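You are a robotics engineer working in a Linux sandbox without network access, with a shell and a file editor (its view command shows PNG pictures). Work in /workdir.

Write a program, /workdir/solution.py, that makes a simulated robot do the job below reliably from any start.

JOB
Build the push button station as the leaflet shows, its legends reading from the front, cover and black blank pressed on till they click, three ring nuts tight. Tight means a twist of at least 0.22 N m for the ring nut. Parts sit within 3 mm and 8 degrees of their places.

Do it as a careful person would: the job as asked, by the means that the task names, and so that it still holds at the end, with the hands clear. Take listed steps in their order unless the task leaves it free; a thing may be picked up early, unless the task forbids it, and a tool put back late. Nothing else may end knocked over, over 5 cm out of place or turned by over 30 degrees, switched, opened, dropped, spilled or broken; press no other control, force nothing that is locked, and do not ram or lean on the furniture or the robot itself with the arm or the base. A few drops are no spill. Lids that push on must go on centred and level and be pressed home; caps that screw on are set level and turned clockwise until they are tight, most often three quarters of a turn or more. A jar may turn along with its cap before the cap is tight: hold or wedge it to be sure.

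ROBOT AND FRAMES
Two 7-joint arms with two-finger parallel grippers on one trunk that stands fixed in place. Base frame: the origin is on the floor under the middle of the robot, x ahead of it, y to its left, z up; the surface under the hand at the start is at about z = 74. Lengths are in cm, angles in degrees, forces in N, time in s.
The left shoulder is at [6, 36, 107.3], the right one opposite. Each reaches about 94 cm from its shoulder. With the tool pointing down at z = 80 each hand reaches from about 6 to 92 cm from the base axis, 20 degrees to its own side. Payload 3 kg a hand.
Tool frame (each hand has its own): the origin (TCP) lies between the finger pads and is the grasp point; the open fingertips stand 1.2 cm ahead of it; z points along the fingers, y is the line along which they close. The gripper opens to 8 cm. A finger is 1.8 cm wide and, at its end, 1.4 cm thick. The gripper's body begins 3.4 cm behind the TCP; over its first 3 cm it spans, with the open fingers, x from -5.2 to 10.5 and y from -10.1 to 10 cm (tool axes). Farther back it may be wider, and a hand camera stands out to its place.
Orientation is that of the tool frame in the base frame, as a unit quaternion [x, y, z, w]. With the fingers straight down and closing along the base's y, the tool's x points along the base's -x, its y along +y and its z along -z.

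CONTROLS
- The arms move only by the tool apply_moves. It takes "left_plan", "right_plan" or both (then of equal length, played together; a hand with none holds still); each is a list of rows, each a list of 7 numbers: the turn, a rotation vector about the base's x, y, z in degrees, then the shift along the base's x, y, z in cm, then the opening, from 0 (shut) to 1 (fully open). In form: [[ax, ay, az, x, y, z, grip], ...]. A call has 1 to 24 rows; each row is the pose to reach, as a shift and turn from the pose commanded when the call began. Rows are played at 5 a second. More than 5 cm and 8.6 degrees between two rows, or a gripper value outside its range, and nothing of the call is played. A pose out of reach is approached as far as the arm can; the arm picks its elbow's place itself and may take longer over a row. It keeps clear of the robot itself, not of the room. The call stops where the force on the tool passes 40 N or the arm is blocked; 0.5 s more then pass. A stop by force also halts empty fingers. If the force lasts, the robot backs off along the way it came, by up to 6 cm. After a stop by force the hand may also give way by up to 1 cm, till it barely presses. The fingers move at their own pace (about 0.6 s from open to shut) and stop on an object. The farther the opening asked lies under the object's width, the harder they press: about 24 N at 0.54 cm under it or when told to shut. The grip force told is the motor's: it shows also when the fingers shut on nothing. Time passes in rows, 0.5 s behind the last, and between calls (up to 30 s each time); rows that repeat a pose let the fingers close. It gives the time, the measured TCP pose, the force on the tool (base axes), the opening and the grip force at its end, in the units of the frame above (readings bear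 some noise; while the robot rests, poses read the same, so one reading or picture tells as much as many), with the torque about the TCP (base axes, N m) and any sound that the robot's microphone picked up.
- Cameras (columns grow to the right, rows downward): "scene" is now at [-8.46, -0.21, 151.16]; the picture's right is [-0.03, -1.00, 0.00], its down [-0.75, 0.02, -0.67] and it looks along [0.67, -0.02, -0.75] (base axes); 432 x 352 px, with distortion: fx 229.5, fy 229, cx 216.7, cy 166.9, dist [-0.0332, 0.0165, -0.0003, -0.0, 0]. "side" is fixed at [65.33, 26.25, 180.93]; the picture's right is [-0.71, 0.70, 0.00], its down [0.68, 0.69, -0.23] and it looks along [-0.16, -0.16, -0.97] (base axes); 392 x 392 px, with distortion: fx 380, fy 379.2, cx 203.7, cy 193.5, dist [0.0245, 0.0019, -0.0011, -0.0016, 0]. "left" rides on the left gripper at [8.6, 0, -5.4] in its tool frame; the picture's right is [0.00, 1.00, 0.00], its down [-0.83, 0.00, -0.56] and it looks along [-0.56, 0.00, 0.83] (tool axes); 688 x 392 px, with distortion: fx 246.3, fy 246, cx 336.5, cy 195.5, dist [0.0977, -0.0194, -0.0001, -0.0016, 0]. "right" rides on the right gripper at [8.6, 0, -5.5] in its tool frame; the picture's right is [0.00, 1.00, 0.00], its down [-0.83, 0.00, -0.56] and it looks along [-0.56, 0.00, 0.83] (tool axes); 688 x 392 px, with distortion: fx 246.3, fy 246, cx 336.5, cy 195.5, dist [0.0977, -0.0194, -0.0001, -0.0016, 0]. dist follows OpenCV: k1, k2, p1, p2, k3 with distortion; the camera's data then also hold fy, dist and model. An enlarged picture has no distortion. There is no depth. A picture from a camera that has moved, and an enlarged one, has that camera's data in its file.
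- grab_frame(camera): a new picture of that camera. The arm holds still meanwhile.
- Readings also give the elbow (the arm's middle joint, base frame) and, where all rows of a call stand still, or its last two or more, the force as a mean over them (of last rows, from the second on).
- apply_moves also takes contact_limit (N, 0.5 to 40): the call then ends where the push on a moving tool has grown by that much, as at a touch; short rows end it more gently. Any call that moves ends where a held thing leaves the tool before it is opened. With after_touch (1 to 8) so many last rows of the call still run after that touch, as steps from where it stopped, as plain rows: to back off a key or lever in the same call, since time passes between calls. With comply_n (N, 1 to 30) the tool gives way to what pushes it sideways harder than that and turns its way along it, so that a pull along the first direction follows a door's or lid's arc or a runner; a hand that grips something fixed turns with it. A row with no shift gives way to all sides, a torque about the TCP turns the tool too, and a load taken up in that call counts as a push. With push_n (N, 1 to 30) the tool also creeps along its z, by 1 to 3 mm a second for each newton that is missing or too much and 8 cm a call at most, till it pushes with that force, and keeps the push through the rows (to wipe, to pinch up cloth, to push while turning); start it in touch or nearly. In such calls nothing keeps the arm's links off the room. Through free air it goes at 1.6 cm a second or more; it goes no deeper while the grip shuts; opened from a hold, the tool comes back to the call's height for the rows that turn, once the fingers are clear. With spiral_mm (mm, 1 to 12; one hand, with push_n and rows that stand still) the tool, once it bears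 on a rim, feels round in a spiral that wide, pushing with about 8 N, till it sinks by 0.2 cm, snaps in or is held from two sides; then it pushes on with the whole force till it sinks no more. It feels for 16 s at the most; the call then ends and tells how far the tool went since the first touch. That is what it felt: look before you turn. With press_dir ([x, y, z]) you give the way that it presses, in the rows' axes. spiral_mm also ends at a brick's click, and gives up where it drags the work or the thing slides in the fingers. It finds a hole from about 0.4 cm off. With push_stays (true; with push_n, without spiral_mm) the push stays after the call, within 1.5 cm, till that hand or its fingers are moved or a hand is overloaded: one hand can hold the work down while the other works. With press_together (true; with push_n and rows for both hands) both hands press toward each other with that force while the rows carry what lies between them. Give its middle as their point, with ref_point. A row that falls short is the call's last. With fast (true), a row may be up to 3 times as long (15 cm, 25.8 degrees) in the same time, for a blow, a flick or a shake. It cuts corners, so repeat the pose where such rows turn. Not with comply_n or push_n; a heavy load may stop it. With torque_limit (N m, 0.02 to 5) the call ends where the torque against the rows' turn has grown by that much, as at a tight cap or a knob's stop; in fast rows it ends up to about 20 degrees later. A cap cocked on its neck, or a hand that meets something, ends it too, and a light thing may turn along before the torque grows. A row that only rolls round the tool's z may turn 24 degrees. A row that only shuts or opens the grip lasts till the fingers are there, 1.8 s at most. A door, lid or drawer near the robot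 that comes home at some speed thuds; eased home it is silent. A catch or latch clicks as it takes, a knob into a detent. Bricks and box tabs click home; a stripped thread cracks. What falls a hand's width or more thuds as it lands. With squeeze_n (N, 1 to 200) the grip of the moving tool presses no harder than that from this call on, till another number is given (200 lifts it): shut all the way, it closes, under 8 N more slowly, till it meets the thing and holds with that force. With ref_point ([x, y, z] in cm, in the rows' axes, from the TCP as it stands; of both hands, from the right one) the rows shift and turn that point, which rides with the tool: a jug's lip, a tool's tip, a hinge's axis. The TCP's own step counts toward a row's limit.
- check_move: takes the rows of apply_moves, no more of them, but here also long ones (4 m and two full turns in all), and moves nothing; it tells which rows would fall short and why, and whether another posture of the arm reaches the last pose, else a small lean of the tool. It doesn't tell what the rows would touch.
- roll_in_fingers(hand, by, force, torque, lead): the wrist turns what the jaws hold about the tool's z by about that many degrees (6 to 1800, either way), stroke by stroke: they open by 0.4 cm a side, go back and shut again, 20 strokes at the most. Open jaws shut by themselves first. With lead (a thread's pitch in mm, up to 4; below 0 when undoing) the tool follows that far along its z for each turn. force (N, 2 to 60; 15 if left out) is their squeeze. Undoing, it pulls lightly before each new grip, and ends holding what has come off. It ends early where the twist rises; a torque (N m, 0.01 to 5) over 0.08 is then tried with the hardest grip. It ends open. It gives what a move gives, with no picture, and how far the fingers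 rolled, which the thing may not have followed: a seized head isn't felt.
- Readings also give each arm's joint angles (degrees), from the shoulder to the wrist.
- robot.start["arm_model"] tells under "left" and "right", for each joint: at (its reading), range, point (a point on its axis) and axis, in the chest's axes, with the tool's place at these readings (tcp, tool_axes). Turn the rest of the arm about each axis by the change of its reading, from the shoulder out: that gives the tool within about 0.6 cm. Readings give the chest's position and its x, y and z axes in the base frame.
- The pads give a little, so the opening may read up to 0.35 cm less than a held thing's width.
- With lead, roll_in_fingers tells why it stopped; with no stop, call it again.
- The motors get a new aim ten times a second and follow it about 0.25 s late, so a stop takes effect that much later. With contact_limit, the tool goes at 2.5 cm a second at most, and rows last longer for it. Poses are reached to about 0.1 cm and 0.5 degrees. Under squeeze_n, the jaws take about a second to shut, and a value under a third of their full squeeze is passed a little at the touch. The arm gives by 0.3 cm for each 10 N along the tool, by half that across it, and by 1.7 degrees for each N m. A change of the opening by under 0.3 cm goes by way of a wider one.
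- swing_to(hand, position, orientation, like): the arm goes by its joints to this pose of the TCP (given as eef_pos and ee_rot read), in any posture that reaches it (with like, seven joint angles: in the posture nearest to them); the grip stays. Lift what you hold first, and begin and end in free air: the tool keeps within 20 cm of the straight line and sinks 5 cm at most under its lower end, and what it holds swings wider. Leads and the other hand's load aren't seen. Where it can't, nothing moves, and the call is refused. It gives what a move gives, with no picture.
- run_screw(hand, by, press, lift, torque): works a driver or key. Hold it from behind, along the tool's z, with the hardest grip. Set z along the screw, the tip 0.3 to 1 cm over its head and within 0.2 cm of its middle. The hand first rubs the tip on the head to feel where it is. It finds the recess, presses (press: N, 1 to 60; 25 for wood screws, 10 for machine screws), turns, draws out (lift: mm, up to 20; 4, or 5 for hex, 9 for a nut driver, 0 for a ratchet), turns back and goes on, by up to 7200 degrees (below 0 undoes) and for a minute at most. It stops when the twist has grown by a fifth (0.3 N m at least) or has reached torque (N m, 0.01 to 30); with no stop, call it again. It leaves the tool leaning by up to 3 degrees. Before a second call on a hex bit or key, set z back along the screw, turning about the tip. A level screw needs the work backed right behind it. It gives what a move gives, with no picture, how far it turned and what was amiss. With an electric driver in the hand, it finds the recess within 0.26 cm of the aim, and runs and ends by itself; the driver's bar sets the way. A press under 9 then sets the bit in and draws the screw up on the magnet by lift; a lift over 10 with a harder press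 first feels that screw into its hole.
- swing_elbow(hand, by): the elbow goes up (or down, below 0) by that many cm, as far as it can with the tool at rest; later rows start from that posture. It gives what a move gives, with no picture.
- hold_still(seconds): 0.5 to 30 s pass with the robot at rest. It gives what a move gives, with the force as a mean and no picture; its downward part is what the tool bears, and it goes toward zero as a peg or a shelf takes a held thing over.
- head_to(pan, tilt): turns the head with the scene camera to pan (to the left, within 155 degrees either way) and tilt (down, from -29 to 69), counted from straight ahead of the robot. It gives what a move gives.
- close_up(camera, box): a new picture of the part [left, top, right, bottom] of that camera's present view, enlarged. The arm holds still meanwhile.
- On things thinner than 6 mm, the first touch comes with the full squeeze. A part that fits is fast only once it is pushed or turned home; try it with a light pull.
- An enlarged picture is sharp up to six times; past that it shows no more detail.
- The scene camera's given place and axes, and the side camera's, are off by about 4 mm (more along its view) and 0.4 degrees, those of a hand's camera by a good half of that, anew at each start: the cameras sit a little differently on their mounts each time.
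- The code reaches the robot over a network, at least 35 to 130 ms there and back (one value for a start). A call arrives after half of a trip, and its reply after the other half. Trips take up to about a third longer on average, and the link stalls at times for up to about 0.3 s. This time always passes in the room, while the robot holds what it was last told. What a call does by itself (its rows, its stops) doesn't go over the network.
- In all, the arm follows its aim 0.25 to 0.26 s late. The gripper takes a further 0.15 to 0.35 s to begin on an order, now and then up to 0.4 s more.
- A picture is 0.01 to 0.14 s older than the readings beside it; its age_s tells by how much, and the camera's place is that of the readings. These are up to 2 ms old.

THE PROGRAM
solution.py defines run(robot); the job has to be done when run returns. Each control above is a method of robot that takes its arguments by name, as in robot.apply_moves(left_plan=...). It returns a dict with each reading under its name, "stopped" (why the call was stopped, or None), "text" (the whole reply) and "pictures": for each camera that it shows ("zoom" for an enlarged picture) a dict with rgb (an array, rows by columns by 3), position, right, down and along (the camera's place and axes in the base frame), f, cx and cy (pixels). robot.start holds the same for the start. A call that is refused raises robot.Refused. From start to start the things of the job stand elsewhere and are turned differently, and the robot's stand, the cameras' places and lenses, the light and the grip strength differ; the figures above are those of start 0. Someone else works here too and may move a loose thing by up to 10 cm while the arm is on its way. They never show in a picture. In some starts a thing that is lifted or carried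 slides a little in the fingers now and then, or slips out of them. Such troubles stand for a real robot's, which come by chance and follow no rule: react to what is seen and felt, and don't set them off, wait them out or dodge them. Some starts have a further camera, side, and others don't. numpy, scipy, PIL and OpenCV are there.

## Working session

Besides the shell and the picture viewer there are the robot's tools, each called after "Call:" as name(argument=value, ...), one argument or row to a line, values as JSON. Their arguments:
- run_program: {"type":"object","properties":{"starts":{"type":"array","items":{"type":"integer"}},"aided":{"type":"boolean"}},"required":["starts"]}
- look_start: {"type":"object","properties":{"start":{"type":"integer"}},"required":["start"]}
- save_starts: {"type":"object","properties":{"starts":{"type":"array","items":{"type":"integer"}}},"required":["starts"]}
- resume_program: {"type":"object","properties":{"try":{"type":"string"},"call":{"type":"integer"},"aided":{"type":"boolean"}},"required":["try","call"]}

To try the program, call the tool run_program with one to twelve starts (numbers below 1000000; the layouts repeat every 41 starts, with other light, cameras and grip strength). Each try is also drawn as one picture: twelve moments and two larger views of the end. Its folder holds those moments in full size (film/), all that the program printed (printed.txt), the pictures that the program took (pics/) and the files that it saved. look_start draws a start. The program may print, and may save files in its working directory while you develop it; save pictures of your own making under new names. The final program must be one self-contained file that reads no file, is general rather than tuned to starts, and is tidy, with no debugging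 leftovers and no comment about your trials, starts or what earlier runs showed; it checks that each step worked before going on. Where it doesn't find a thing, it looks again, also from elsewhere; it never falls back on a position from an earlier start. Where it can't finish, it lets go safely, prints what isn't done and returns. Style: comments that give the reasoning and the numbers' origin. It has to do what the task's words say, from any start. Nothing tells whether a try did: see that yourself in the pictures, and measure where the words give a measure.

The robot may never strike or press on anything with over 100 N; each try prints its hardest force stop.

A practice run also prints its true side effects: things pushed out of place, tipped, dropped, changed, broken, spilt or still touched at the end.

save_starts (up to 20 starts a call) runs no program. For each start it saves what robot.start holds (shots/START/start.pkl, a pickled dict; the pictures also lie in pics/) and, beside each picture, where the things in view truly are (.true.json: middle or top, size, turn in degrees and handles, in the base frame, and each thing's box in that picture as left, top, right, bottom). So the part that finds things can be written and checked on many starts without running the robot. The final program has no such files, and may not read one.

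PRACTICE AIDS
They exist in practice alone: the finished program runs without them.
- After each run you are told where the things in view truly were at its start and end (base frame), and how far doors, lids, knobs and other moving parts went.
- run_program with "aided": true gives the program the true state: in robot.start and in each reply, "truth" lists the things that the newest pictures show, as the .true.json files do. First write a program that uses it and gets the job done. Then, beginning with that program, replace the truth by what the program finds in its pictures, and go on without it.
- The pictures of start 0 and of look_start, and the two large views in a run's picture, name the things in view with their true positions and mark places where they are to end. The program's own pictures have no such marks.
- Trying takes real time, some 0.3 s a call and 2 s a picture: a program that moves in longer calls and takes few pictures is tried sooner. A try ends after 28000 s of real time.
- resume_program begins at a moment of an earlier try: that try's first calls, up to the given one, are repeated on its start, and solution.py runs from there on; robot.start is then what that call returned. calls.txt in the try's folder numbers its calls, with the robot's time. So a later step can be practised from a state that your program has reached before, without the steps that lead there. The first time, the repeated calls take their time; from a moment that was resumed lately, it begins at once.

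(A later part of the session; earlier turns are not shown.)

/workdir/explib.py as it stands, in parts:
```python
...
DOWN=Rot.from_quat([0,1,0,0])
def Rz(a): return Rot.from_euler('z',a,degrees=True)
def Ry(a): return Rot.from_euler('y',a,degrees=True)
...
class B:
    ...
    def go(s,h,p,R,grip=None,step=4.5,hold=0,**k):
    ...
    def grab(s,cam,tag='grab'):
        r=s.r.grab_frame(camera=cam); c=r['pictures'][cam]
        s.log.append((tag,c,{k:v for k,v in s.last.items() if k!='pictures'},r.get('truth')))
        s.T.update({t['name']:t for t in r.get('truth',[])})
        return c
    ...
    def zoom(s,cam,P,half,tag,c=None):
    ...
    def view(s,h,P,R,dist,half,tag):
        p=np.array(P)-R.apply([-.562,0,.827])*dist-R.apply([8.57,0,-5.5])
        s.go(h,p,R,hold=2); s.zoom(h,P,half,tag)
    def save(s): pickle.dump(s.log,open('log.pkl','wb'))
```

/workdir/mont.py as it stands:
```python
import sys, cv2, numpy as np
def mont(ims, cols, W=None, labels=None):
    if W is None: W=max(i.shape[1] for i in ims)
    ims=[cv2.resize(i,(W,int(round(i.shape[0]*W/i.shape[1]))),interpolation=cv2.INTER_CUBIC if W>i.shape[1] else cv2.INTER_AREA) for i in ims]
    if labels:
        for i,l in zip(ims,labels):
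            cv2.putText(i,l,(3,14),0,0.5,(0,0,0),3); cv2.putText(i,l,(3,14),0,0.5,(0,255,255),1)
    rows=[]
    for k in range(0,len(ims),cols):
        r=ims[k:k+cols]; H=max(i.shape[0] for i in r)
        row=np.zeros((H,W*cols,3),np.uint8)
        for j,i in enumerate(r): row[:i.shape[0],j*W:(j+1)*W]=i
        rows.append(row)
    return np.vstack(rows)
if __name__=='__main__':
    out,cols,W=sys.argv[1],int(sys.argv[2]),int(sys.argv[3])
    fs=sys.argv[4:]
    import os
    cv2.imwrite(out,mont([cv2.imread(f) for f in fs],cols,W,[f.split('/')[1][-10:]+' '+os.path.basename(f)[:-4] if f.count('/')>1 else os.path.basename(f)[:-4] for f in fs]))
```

Call:
run_program(
  starts=[1,3,4,5,41],
  aided=true,
)

```text
start 1: the program ran to its end; ended at 5 s after 4 calls; force stops 0; side effects: none; picture: runs/004_start1/film.png
truly, at the start (base frame, cm): white button operator middle [51.5, 36.5, 77.4], turned -93.0 degrees; white legend plate middle [39.0, -28.0, 75.9], turned -90.0 degrees; green button operator middle [48.7, 20.3, 78.3], turned -69.0 degrees; green legend plate middle [39.0, -35.0, 75.9], turned -90.0 degrees; red button operator middle [38.0, 17.2, 78.3], turned -69.0 degrees; red legend plate middle [39.0, -21.0, 75.9], turned -90.0 degrees; station cover middle [59.8, -3.0, 76.5], turned -90.0 degrees; ring nut middle [50.4, -24.1, 75.4], turned 81.0 degrees; ring nut middle [56.8, -27.6, 75.4], turned 158.0 degrees; ring nut middle [50.0, -34.9, 75.4], turned -90.0 degrees; black hole blank middle [61.9, 18.1, 75.7], turned -52.0 degrees; station box middle [48.0, -2.0, 76.8], turned -90.0 degrees; green kit board middle [49.0, -3.0, 75.0], turned -90.0 degrees
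truly, at the end (base frame, cm): white button operator middle [51.5, 36.5, 77.4], turned -93.0 degrees; white legend plate middle [39.0, -28.0, 75.9], turned -90.0 degrees; green button operator middle [48.7, 20.3, 78.3], turned -69.0 degrees; green legend plate middle [39.0, -35.0, 75.9], turned -90.0 degrees; red button operator middle [38.0, 17.2, 78.3], turned -69.0 degrees; red legend plate middle [39.0, -21.0, 75.9], turned -90.0 degrees; station cover middle [59.8, -3.0, 76.5], turned -90.0 degrees; ring nut middle [50.4, -24.1, 75.4], turned 81.0 degrees; ring nut middle [56.8, -27.6, 75.4], turned 158.0 degrees; ring nut middle [50.0, -34.9, 75.4], turned -90.0 degrees; black hole blank middle [61.9, 18.1, 75.7], turned -52.0 degrees; blue work shirt middle [61.7, -52.7, 78.4]; orange relay middle [56.9, -82.2, 77.7], turned -90.0 degrees

start 3: the program ran to its end; ended at 5 s after 4 calls; force stops 0; side effects: none; picture: runs/004_start3/film.png
truly, at the start (base frame, cm): white button operator middle [38.1, 13.8, 78.3], turned 2.0 degrees; white legend plate middle [44.0, -28.0, 75.9], turned -90.0 degrees; green button operator middle [74.8, 19.6, 77.4], turned 3.0 degrees; green legend plate middle [44.0, -35.0, 75.9], turned -90.0 degrees; red button operator middle [75.8, 29.8, 77.4], turned 145.0 degrees; red legend plate middle [44.0, -21.0, 75.9], turned -90.0 degrees; station cover middle [64.8, -3.0, 76.5], turned -90.0 degrees; ring nut middle [55.0, -22.5, 75.4], turned -90.0 degrees; ring nut middle [60.0, -28.7, 75.4], turned -90.0 degrees; ring nut middle [55.0, -34.9, 75.4], turned -90.0 degrees; black hole blank middle [65.0, 17.0, 75.7], turned -90.0 degrees; station box middle [53.0, -2.0, 76.8], turned -90.0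 degrees; green kit board middle [54.0, -3.0, 75.0], turned -90.0 degrees
truly, at the end (base frame, cm): white button operator middle [38.1, 13.8, 78.3], turned 2.0 degrees; white legend plate middle [44.0, -28.0, 75.9], turned -90.0 degrees; green button operator middle [74.8, 19.6, 77.4], turned 3.0 degrees; green legend plate middle [44.0, -35.0, 75.9], turned -90.0 degrees; red button operator middle [75.8, 29.8, 77.4], turned 145.0 degrees; red legend plate middle [44.0, -21.0, 75.9], turned -90.0 degrees; station cover middle [64.8, -3.0, 76.5], turned -90.0 degrees; ring nut middle [55.0, -22.5, 75.4], turned -90.0 degrees; ring nut middle [60.0, -28.7, 75.4], turned -90.0 degrees; ring nut middle [55.0, -34.9, 75.4], turned -90.0 degrees; black hole blank middle [65.0, 17.0, 75.7], turned -90.0 degrees; blue work shirt middle [66.7, -52.7, 78.4]

start 4: the program ran to its end; ended at 4 s after 4 calls; force stops 0; side effects: none; picture: runs/004_start4/film.png
truly, at the start (base frame, cm): white button operator middle [41.9, 25.6, 78.3], turned 163.0 degrees; white legend plate middle [44.0, -23.0, 75.9], turned -90.0 degrees; green button operator middle [39.0, 33.7, 78.3], turned -31.0 degrees; green legend plate middle [44.0, -30.0, 75.9], turned -90.0 degrees; red button operator middle [56.4, 25.3, 78.3], turned 151.0 degrees; red legend plate middle [44.0, -16.0, 75.9], turned -90.0 degrees; station cover middle [64.8, 2.0, 76.5], turned -90.0 degrees; ring nut middle [53.8, -15.9, 75.4], turned 14.0 degrees; ring nut middle [60.0, -23.7, 75.4], turned -90.0 degrees; ring nut middle [55.0, -29.9, 75.4], turned -90.0 degrees; black hole blank middle [63.2, 20.1, 75.7], turned -4.0 degrees; station box middle [53.0, 3.0, 76.8],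 turned -90.0 degrees; green kit board middle [54.0, 2.0, 75.0], turned -90.0 degrees; leaflet middle [88.3, 2.7, 87.3], turned -75.0 degrees
truly, at the end (base frame, cm): white button operator middle [41.9, 25.6, 78.3], turned 163.0 degrees; white legend plate middle [44.0, -23.0, 75.9], turned -90.0 degrees; green button operator middle [39.0, 33.7, 78.3], turned -31.0 degrees; green legend plate middle [44.0, -30.0, 75.9], turned -90.0 degrees; red button operator middle [56.4, 25.3, 78.3], turned 151.0 degrees; red legend plate middle [44.0, -16.0, 75.9], turned -90.0 degrees; station cover middle [64.8, 2.0, 76.5], turned -90.0 degrees; ring nut middle [53.8, -15.9, 75.4], turned 14.0 degrees; ring nut middle [60.0, -23.7, 75.4], turned -90.0 degrees; ring nut middle [55.0, -29.9, 75.4], turned -90.0 degrees; black hole blank middle [63.2, 20.1, 75.7], turned -4.0 degrees; blue work shirt middle [66.7, -47.7, 78.4]; orange relay middle [61.9, -77.2, 77.7], turned -90.0 degrees; grey timer middle [68.5, -77.2, 77.9], turned -90.0 degrees

start 5: the program ran to its end; ended at 4 s after 4 calls; force stops 0; side effects: none; picture: runs/004_start5/film.png
truly, at the start (base frame, cm): white button operator middle [35.8, 10.7, 77.4], turned -94.0 degrees; white legend plate middle [44.0, -23.0, 75.9], turned -90.0 degrees; green button operator middle [39.3, 35.6, 78.3], turned -164.0 degrees; green legend plate middle [44.0, -30.0, 75.9], turned -90.0 degrees; red button operator middle [48.4, 24.9, 78.3], turned -90.0 degrees; red legend plate middle [44.0, -16.0, 75.9], turned -90.0 degrees; station cover middle [65.4, -0.1, 76.5], turned 80.0 degrees; ring nut middle [55.0, -17.5, 75.4], turned -90.0 degrees; ring nut middle [60.0, -23.7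, 75.4], turned -90.0 degrees; ring nut middle [55.0, -29.9, 75.4], turned -90.0 degrees; black hole blank middle [66.4, 20.5, 75.7], turned -136.0 degrees; station box middle [53.0, 3.0, 76.8], turned -90.0 degrees; green kit board middle [54.0, 2.0, 75.0], turned -90.0 degrees
truly, at the end (base frame, cm): white button operator middle [35.8, 10.7, 77.4], turned -94.0 degrees; white legend plate middle [44.0, -23.0, 75.9], turned -90.0 degrees; green button operator middle [39.3, 35.6, 78.3], turned -164.0 degrees; green legend plate middle [44.0, -30.0, 75.9], turned -90.0 degrees; red button operator middle [48.4, 24.9, 78.3], turned -90.0 degrees; red legend plate middle [44.0, -16.0, 75.9], turned -90.0 degrees; station cover middle [65.4, -0.1, 76.5], turned 80.0 degrees; ring nut middle [55.0, -17.5, 75.4], turned -90.0 degrees; ring nut middle [60.0, -23.7, 75.4], turned -90.0 degrees; ring nut middle [55.0, -29.9, 75.4], turned -90.0 degrees; black hole blank middle [66.4, 20.5, 75.7], turned -136.0 degrees; blue work shirt middle [66.7, -47.7, 78.4]; orange relay middle [61.9, -77.2, 77.7], turned -90.0 degrees; grey timer middle [68.5, -77.2, 77.9], turned -90.0 degrees

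start 41: the program ran to its end; ended at 4 s after 4 calls; force stops 0; side effects: none; picture: runs/004_start41/film.png
truly, at the start (base frame, cm): white button operator middle [72.9, 17.4, 77.8], turned -37.0 degrees; white legend plate middle [44.0, -28.0, 75.9], turned -90.0 degrees; green button operator middle [59.9, 38.2, 75.9], turned 148.0 degrees; green legend plate middle [44.0, -35.0, 75.9], turned -90.0 degrees; red button operator middle [72.6, 1.2, 77.4], turned 103.0 degrees; red legend plate middle [44.0, -21.0, 75.9], turned -90.0 degrees; station cover middle [64.8, -3.0, 76.5], turned -90.0 degrees; ring nut middle [55.0, -22.5, 75.4], turned -90.0 degrees; ring nut middle [60.4, -25.2, 75.4], turned -172.0 degrees; ring nut middle [53.7, -28.5, 75.4], turned -166.0 degrees; black hole blank middle [63.1, 17.6, 75.7], turned 47.0 degrees; station box middle [53.0, -2.0, 76.8], turned -90.0 degrees; green kit board middle [54.0, -3.0, 75.0], turned -90.0 degrees; leaflet middle [92.4, 0.6, 87.3], turned -107.0 degrees; blue work shirt middle [66.7, -52.7, 78.4]
truly, at the end (base frame, cm): white button operator middle [72.9, 17.4, 77.8], turned -37.0 degrees; white legend plate middle [44.0, -28.0, 75.9], turned -90.0 degrees; green button operator middle [59.9, 38.2, 75.9], turned 148.0 degrees; green legend plate middle [44.0, -35.0, 75.9], turned -90.0 degrees; red button operator middle [72.6, 1.2, 77.4], turned 103.0 degrees; red legend plate middle [44.0, -21.0, 75.9], turned -90.0 degrees; station cover middle [64.8, -3.0, 76.5], turned -90.0 degrees; ring nut middle [55.0, -22.5, 75.4], turned -90.0 degrees; ring nut middle [60.4, -25.2, 75.4], turned -172.0 degrees; ring nut middle [53.7, -28.5, 75.4], turned -166.0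 degrees; black hole blank middle [63.1, 17.6, 75.7], turned 47.0 degrees; blue work shirt middle [66.7, -52.7, 78.4]
```

```bash
cd /workdir; ls runs; python3 mont.py tmp/m.png 3 620 runs/003_start2/pics/*zoom.png runs/004_*/pics/*zoom.png
```

```text
002_start0
003_start1
003_start2
003_start3
004_start1
004_start3
004_start4
004_start41
004_start5
```

View /workdir/tmp/m.png

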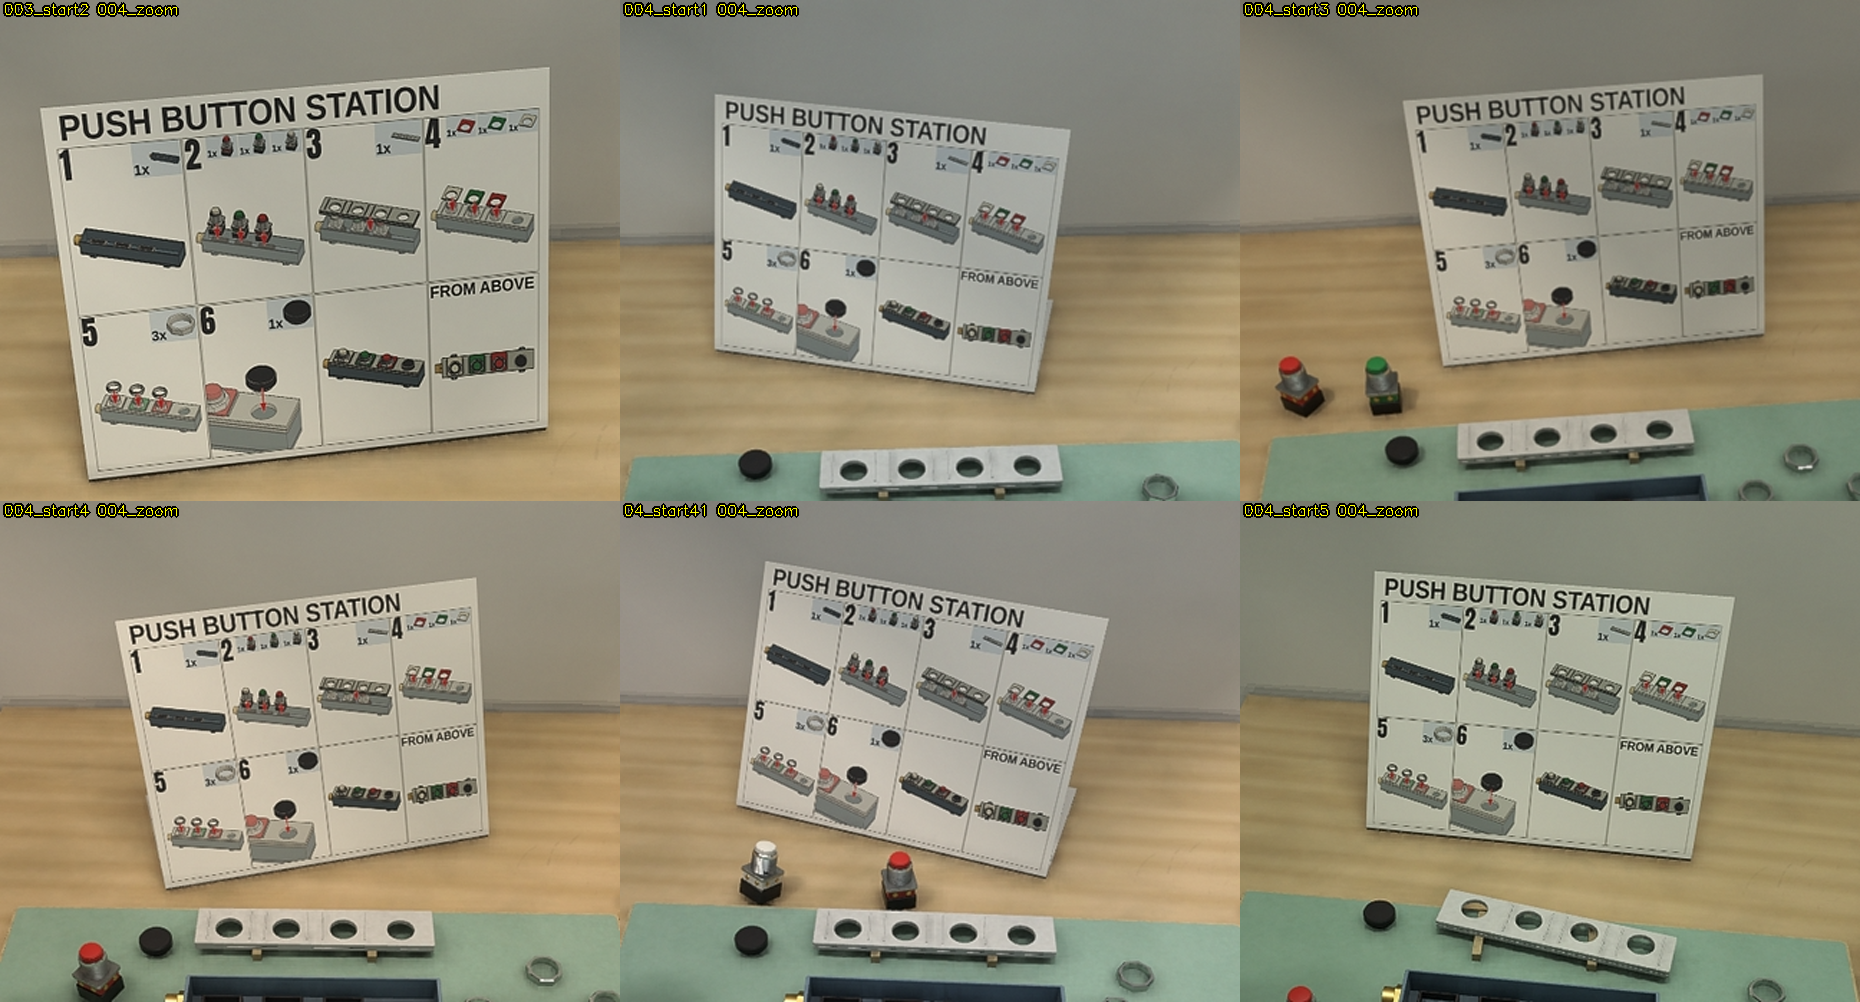

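```bash
cd /workdir; cat > exp2.py <<'EOF'
def run(robot):
    b=B(robot)
    T=b.T
    C=lambda n: np.array(T[n]['centre'])
    b.go('right',[45,-50,105],DOWN)
    TOP=Ry(34.2)*DOWN
    bx=C('station box')
    b.view('left',bx+[0,0,2],TOP,22,10,'box top')
    b.grab('left')
    b.zoom('left',bx+[0,8,0],4.5,'sock1')
    b.zoom('left',bx+[0,-10,0],4.5,'end')
    cv=C('station cover')
    b.view('left',cv,TOP,20,9,'cover top')
    b.zoom('left',cv+[0,9,.8],4,'cover l')
    b.zoom('left',cv+[0,-9,.8],4,'cover r')
    b.view('left',C('black hole blank'),Ry(-20)*DOWN,20,2.5,'blank side')
    op=C('red button operator')
    b.view('left',op,Rz(13)*Ry(-30)*DOWN,22,4.5,'op side')
    b.view('left',op+[0,0,3],Rz(13)*TOP,17,3.3,'op top')
    b.view('left',op,Rz(-77)*Ry(-10)*DOWN,20,4.5,'op side2')
    b.go('left',[45,45,105],DOWN)
    b.view('right',C('white legend plate'),TOP,16,4,'plate top')
    b.view('right',[50,-27.5,75.4],TOP,16,2.6,'nut top')
    b.view('right',[50,-27.5,75.4],Ry(-15)*DOWN,18,2.6,'nut side')
    b.view('right',cv+[0,-10,0],Rz(70)*Ry(-30)*DOWN,22,4,'cover side')
    b.view('right',bx+[0,-10,0],Rz(70)*Ry(-10)*DOWN,22,5,'box side')
    b.view('right',C('red legend plate'),Rz(-90)*Ry(-20)*DOWN,20,3.5,'plate side')
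    b.save()
EOF
cat explib.py exp2.py > solution.py
```

```text
(no output)
```

Call:
run_program(
  starts=[2],
  aided=true,
)

```text
start 2: the program ran to its end; ended at 39 s after 31 calls; force stops 0; side effects: none; picture: runs/005_start2/film.png
truly, at the start (base frame, cm): white button operator middle [34.0, -9.3, 78.3], turned 158.0 degrees; white legend plate middle [39.0, -33.0, 75.9], turned -90.0 degrees; green button operator middle [37.5, 14.3, 78.3], turned 52.0 degrees; green legend plate middle [39.0, -40.0, 75.9], turned -90.0 degrees; red button operator middle [54.6, 25.1, 78.3], turned -167.0 degrees; red legend plate middle [39.0, -26.0, 75.9], turned -90.0 degrees; station cover middle [59.8, -8.0, 76.5], turned -90.0 degrees; ring nut middle [50.0, -27.5, 75.4], turned -90.0 degrees; ring nut middle [55.0, -33.7, 75.4], turned -90.0 degrees; ring nut middle [48.7, -41.1, 75.4], turned -166.0 degrees; black hole blank middle [58.7, 12.4, 75.7], turned -7.0 degrees; station box middle [48.0, -7.0, 76.8], turned -90.0 degrees; green kit board middle [49.0, -8.0, 75.0], turned -90.0 degrees; leaflet middle [85.4, -11.4, 87.3], turned -84.0 degrees; blue work shirt middle [61.7, -57.7, 78.4]
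truly, at the end (base frame, cm): white button operator middle [34.0, -9.3, 78.3], turned 158.0 degrees; white legend plate middle [39.0, -33.0, 75.9], turned -90.0 degrees; green button operator middle [37.5, 14.3, 78.3], turned 52.0 degrees; green legend plate middle [39.0, -40.0, 75.9], turned -90.0 degrees; red button operator middle [54.6, 25.1, 78.3], turned -167.0 degrees; red legend plate middle [39.0, -26.0, 75.9], turned -90.0 degrees; station cover middle [59.8, -8.0, 76.5], turned -90.0 degrees; ring nut middle [50.0, -27.5, 75.4], turned -90.0 degrees; ring nut middle [55.0, -33.7, 75.4], turned -90.0 degrees; ring nut middle [48.7, -41.1, 75.4], turned -166.0 degrees; black hole blank middle [58.7, 12.4, 75.7], turned -7.0 degrees; station box middle [48.0, -7.0, 76.8], turned -90.0 degrees; green kit board middle [49.0, -8.0, 75.0], turned -90.0 degrees; blue work shirt middle [61.7, -57.7, 78.4]
```

```bash
cd /workdir; d=$(ls -d runs/005*); ls $d $d/pics | tr '\n' ' '; cut -c1-150 $d/log.txt | grep -v "^go" ; grep -v "stop None" $d/log.txt | grep ^go; python3 mont.py tmp/m.png 3 660 $(ls $d/pics/*_zoom.png | head -9)
```

```text
runs/005_start2: calls.txt film film.png log.pkl log.txt pics printed.txt solution.py  runs/005_start2/pics: 000_left.json 000_left.png 000_right.json 000_right.png 000_scene.json 000_scene.png 000_side.json 000_side.png 003_zoom.json 003_zoom.png 004_left.json 004_left.png 005_zoom.json 005_zoom.png 006_zoom.json 006_zoom.png 009_zoom.json 009_zoom.png 010_zoom.json 010_zoom.png 011_zoom.json 011_zoom.png 013_zoom.json 013_zoom.png 016_zoom.json 016_zoom.png 018_zoom.json 018_zoom.png 021_zoom.json 021_zoom.png 025_zoom.json 025_zoom.png 027_zoom.json 027_zoom.png 029_zoom.json 029_zoom.png 032_zoom.json 032_zoom.png 034_zoom.json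 034_zoom.png 037_zoom.json 037_zoom.png 0 box top 1.75 times; it has an f, cx and cy of its own (389, 688, 3)
2 sock1 4.17 times; it has an f, cx and cy of its own (389, 688, 3)
3 end 4.18 times; it has an f, cx and cy of its own (389, 688, 3)
4 cover top 1.89 times; it has an f, cx and cy of its own (389, 688, 3)
5 cover l 4.04 times; it has an f, cx and cy of its own (389, 688, 3)
6 cover r 4.05 times; it has an f, cx and cy of its own (389, 688, 3)
7 blank side 6.39 times; it has an f, cx and cy of its own (389, 688, 3)
8 op side 3.84 times; it has an f, cx and cy of its own (389, 688, 3)
9 op top 4.08 times; it has an f, cx and cy of its own (389, 688, 3)
10 op side2 3.55 times; it has an f, cx and cy of its own (389, 688, 3)
11 plate top 3.12 times; it has an f, cx and cy of its own (389, 688, 3)
12 nut top 4.91 times; it has an f, cx and cy of its own (389, 688, 3)
13 nut side 5.44 times; it has an f, cx and cy of its own (389, 688, 3)
14 cover side 4.35 times; it has an f, cx and cy of its own (389, 688, 3)
15 box side 3.48 times; it has an f, cx and cy of its own (389, 688, 3)
16 plate side 4.31 times; it has an f, cx and cy of its own (389, 688, 3)
```

View /workdir/tmp/m.png

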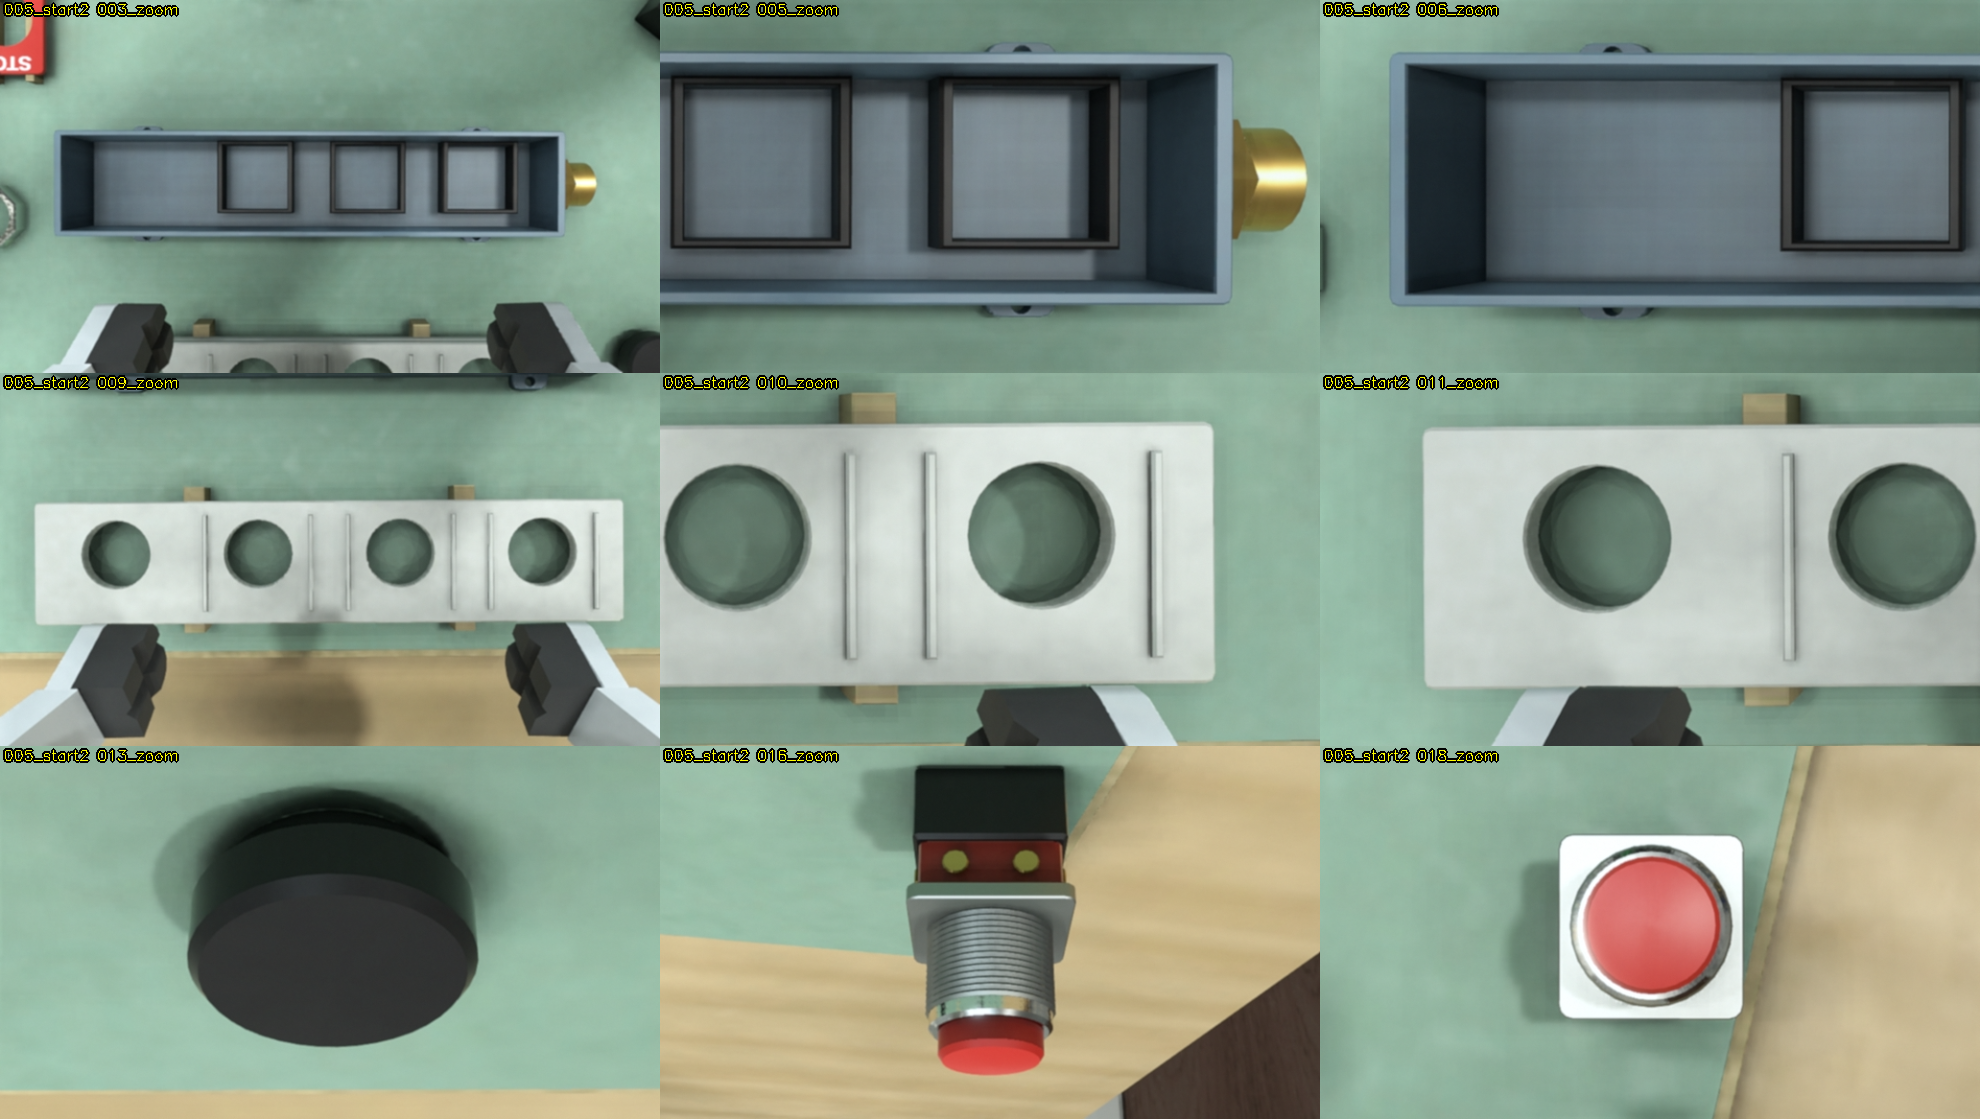

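```bash
cd /workdir; d=$(ls -d runs/005*); python3 mont.py tmp/m.png 3 660 $(ls $d/pics/*_zoom.png | tail -7) $d/pics/004_left.png
```

```text
(no output)
```

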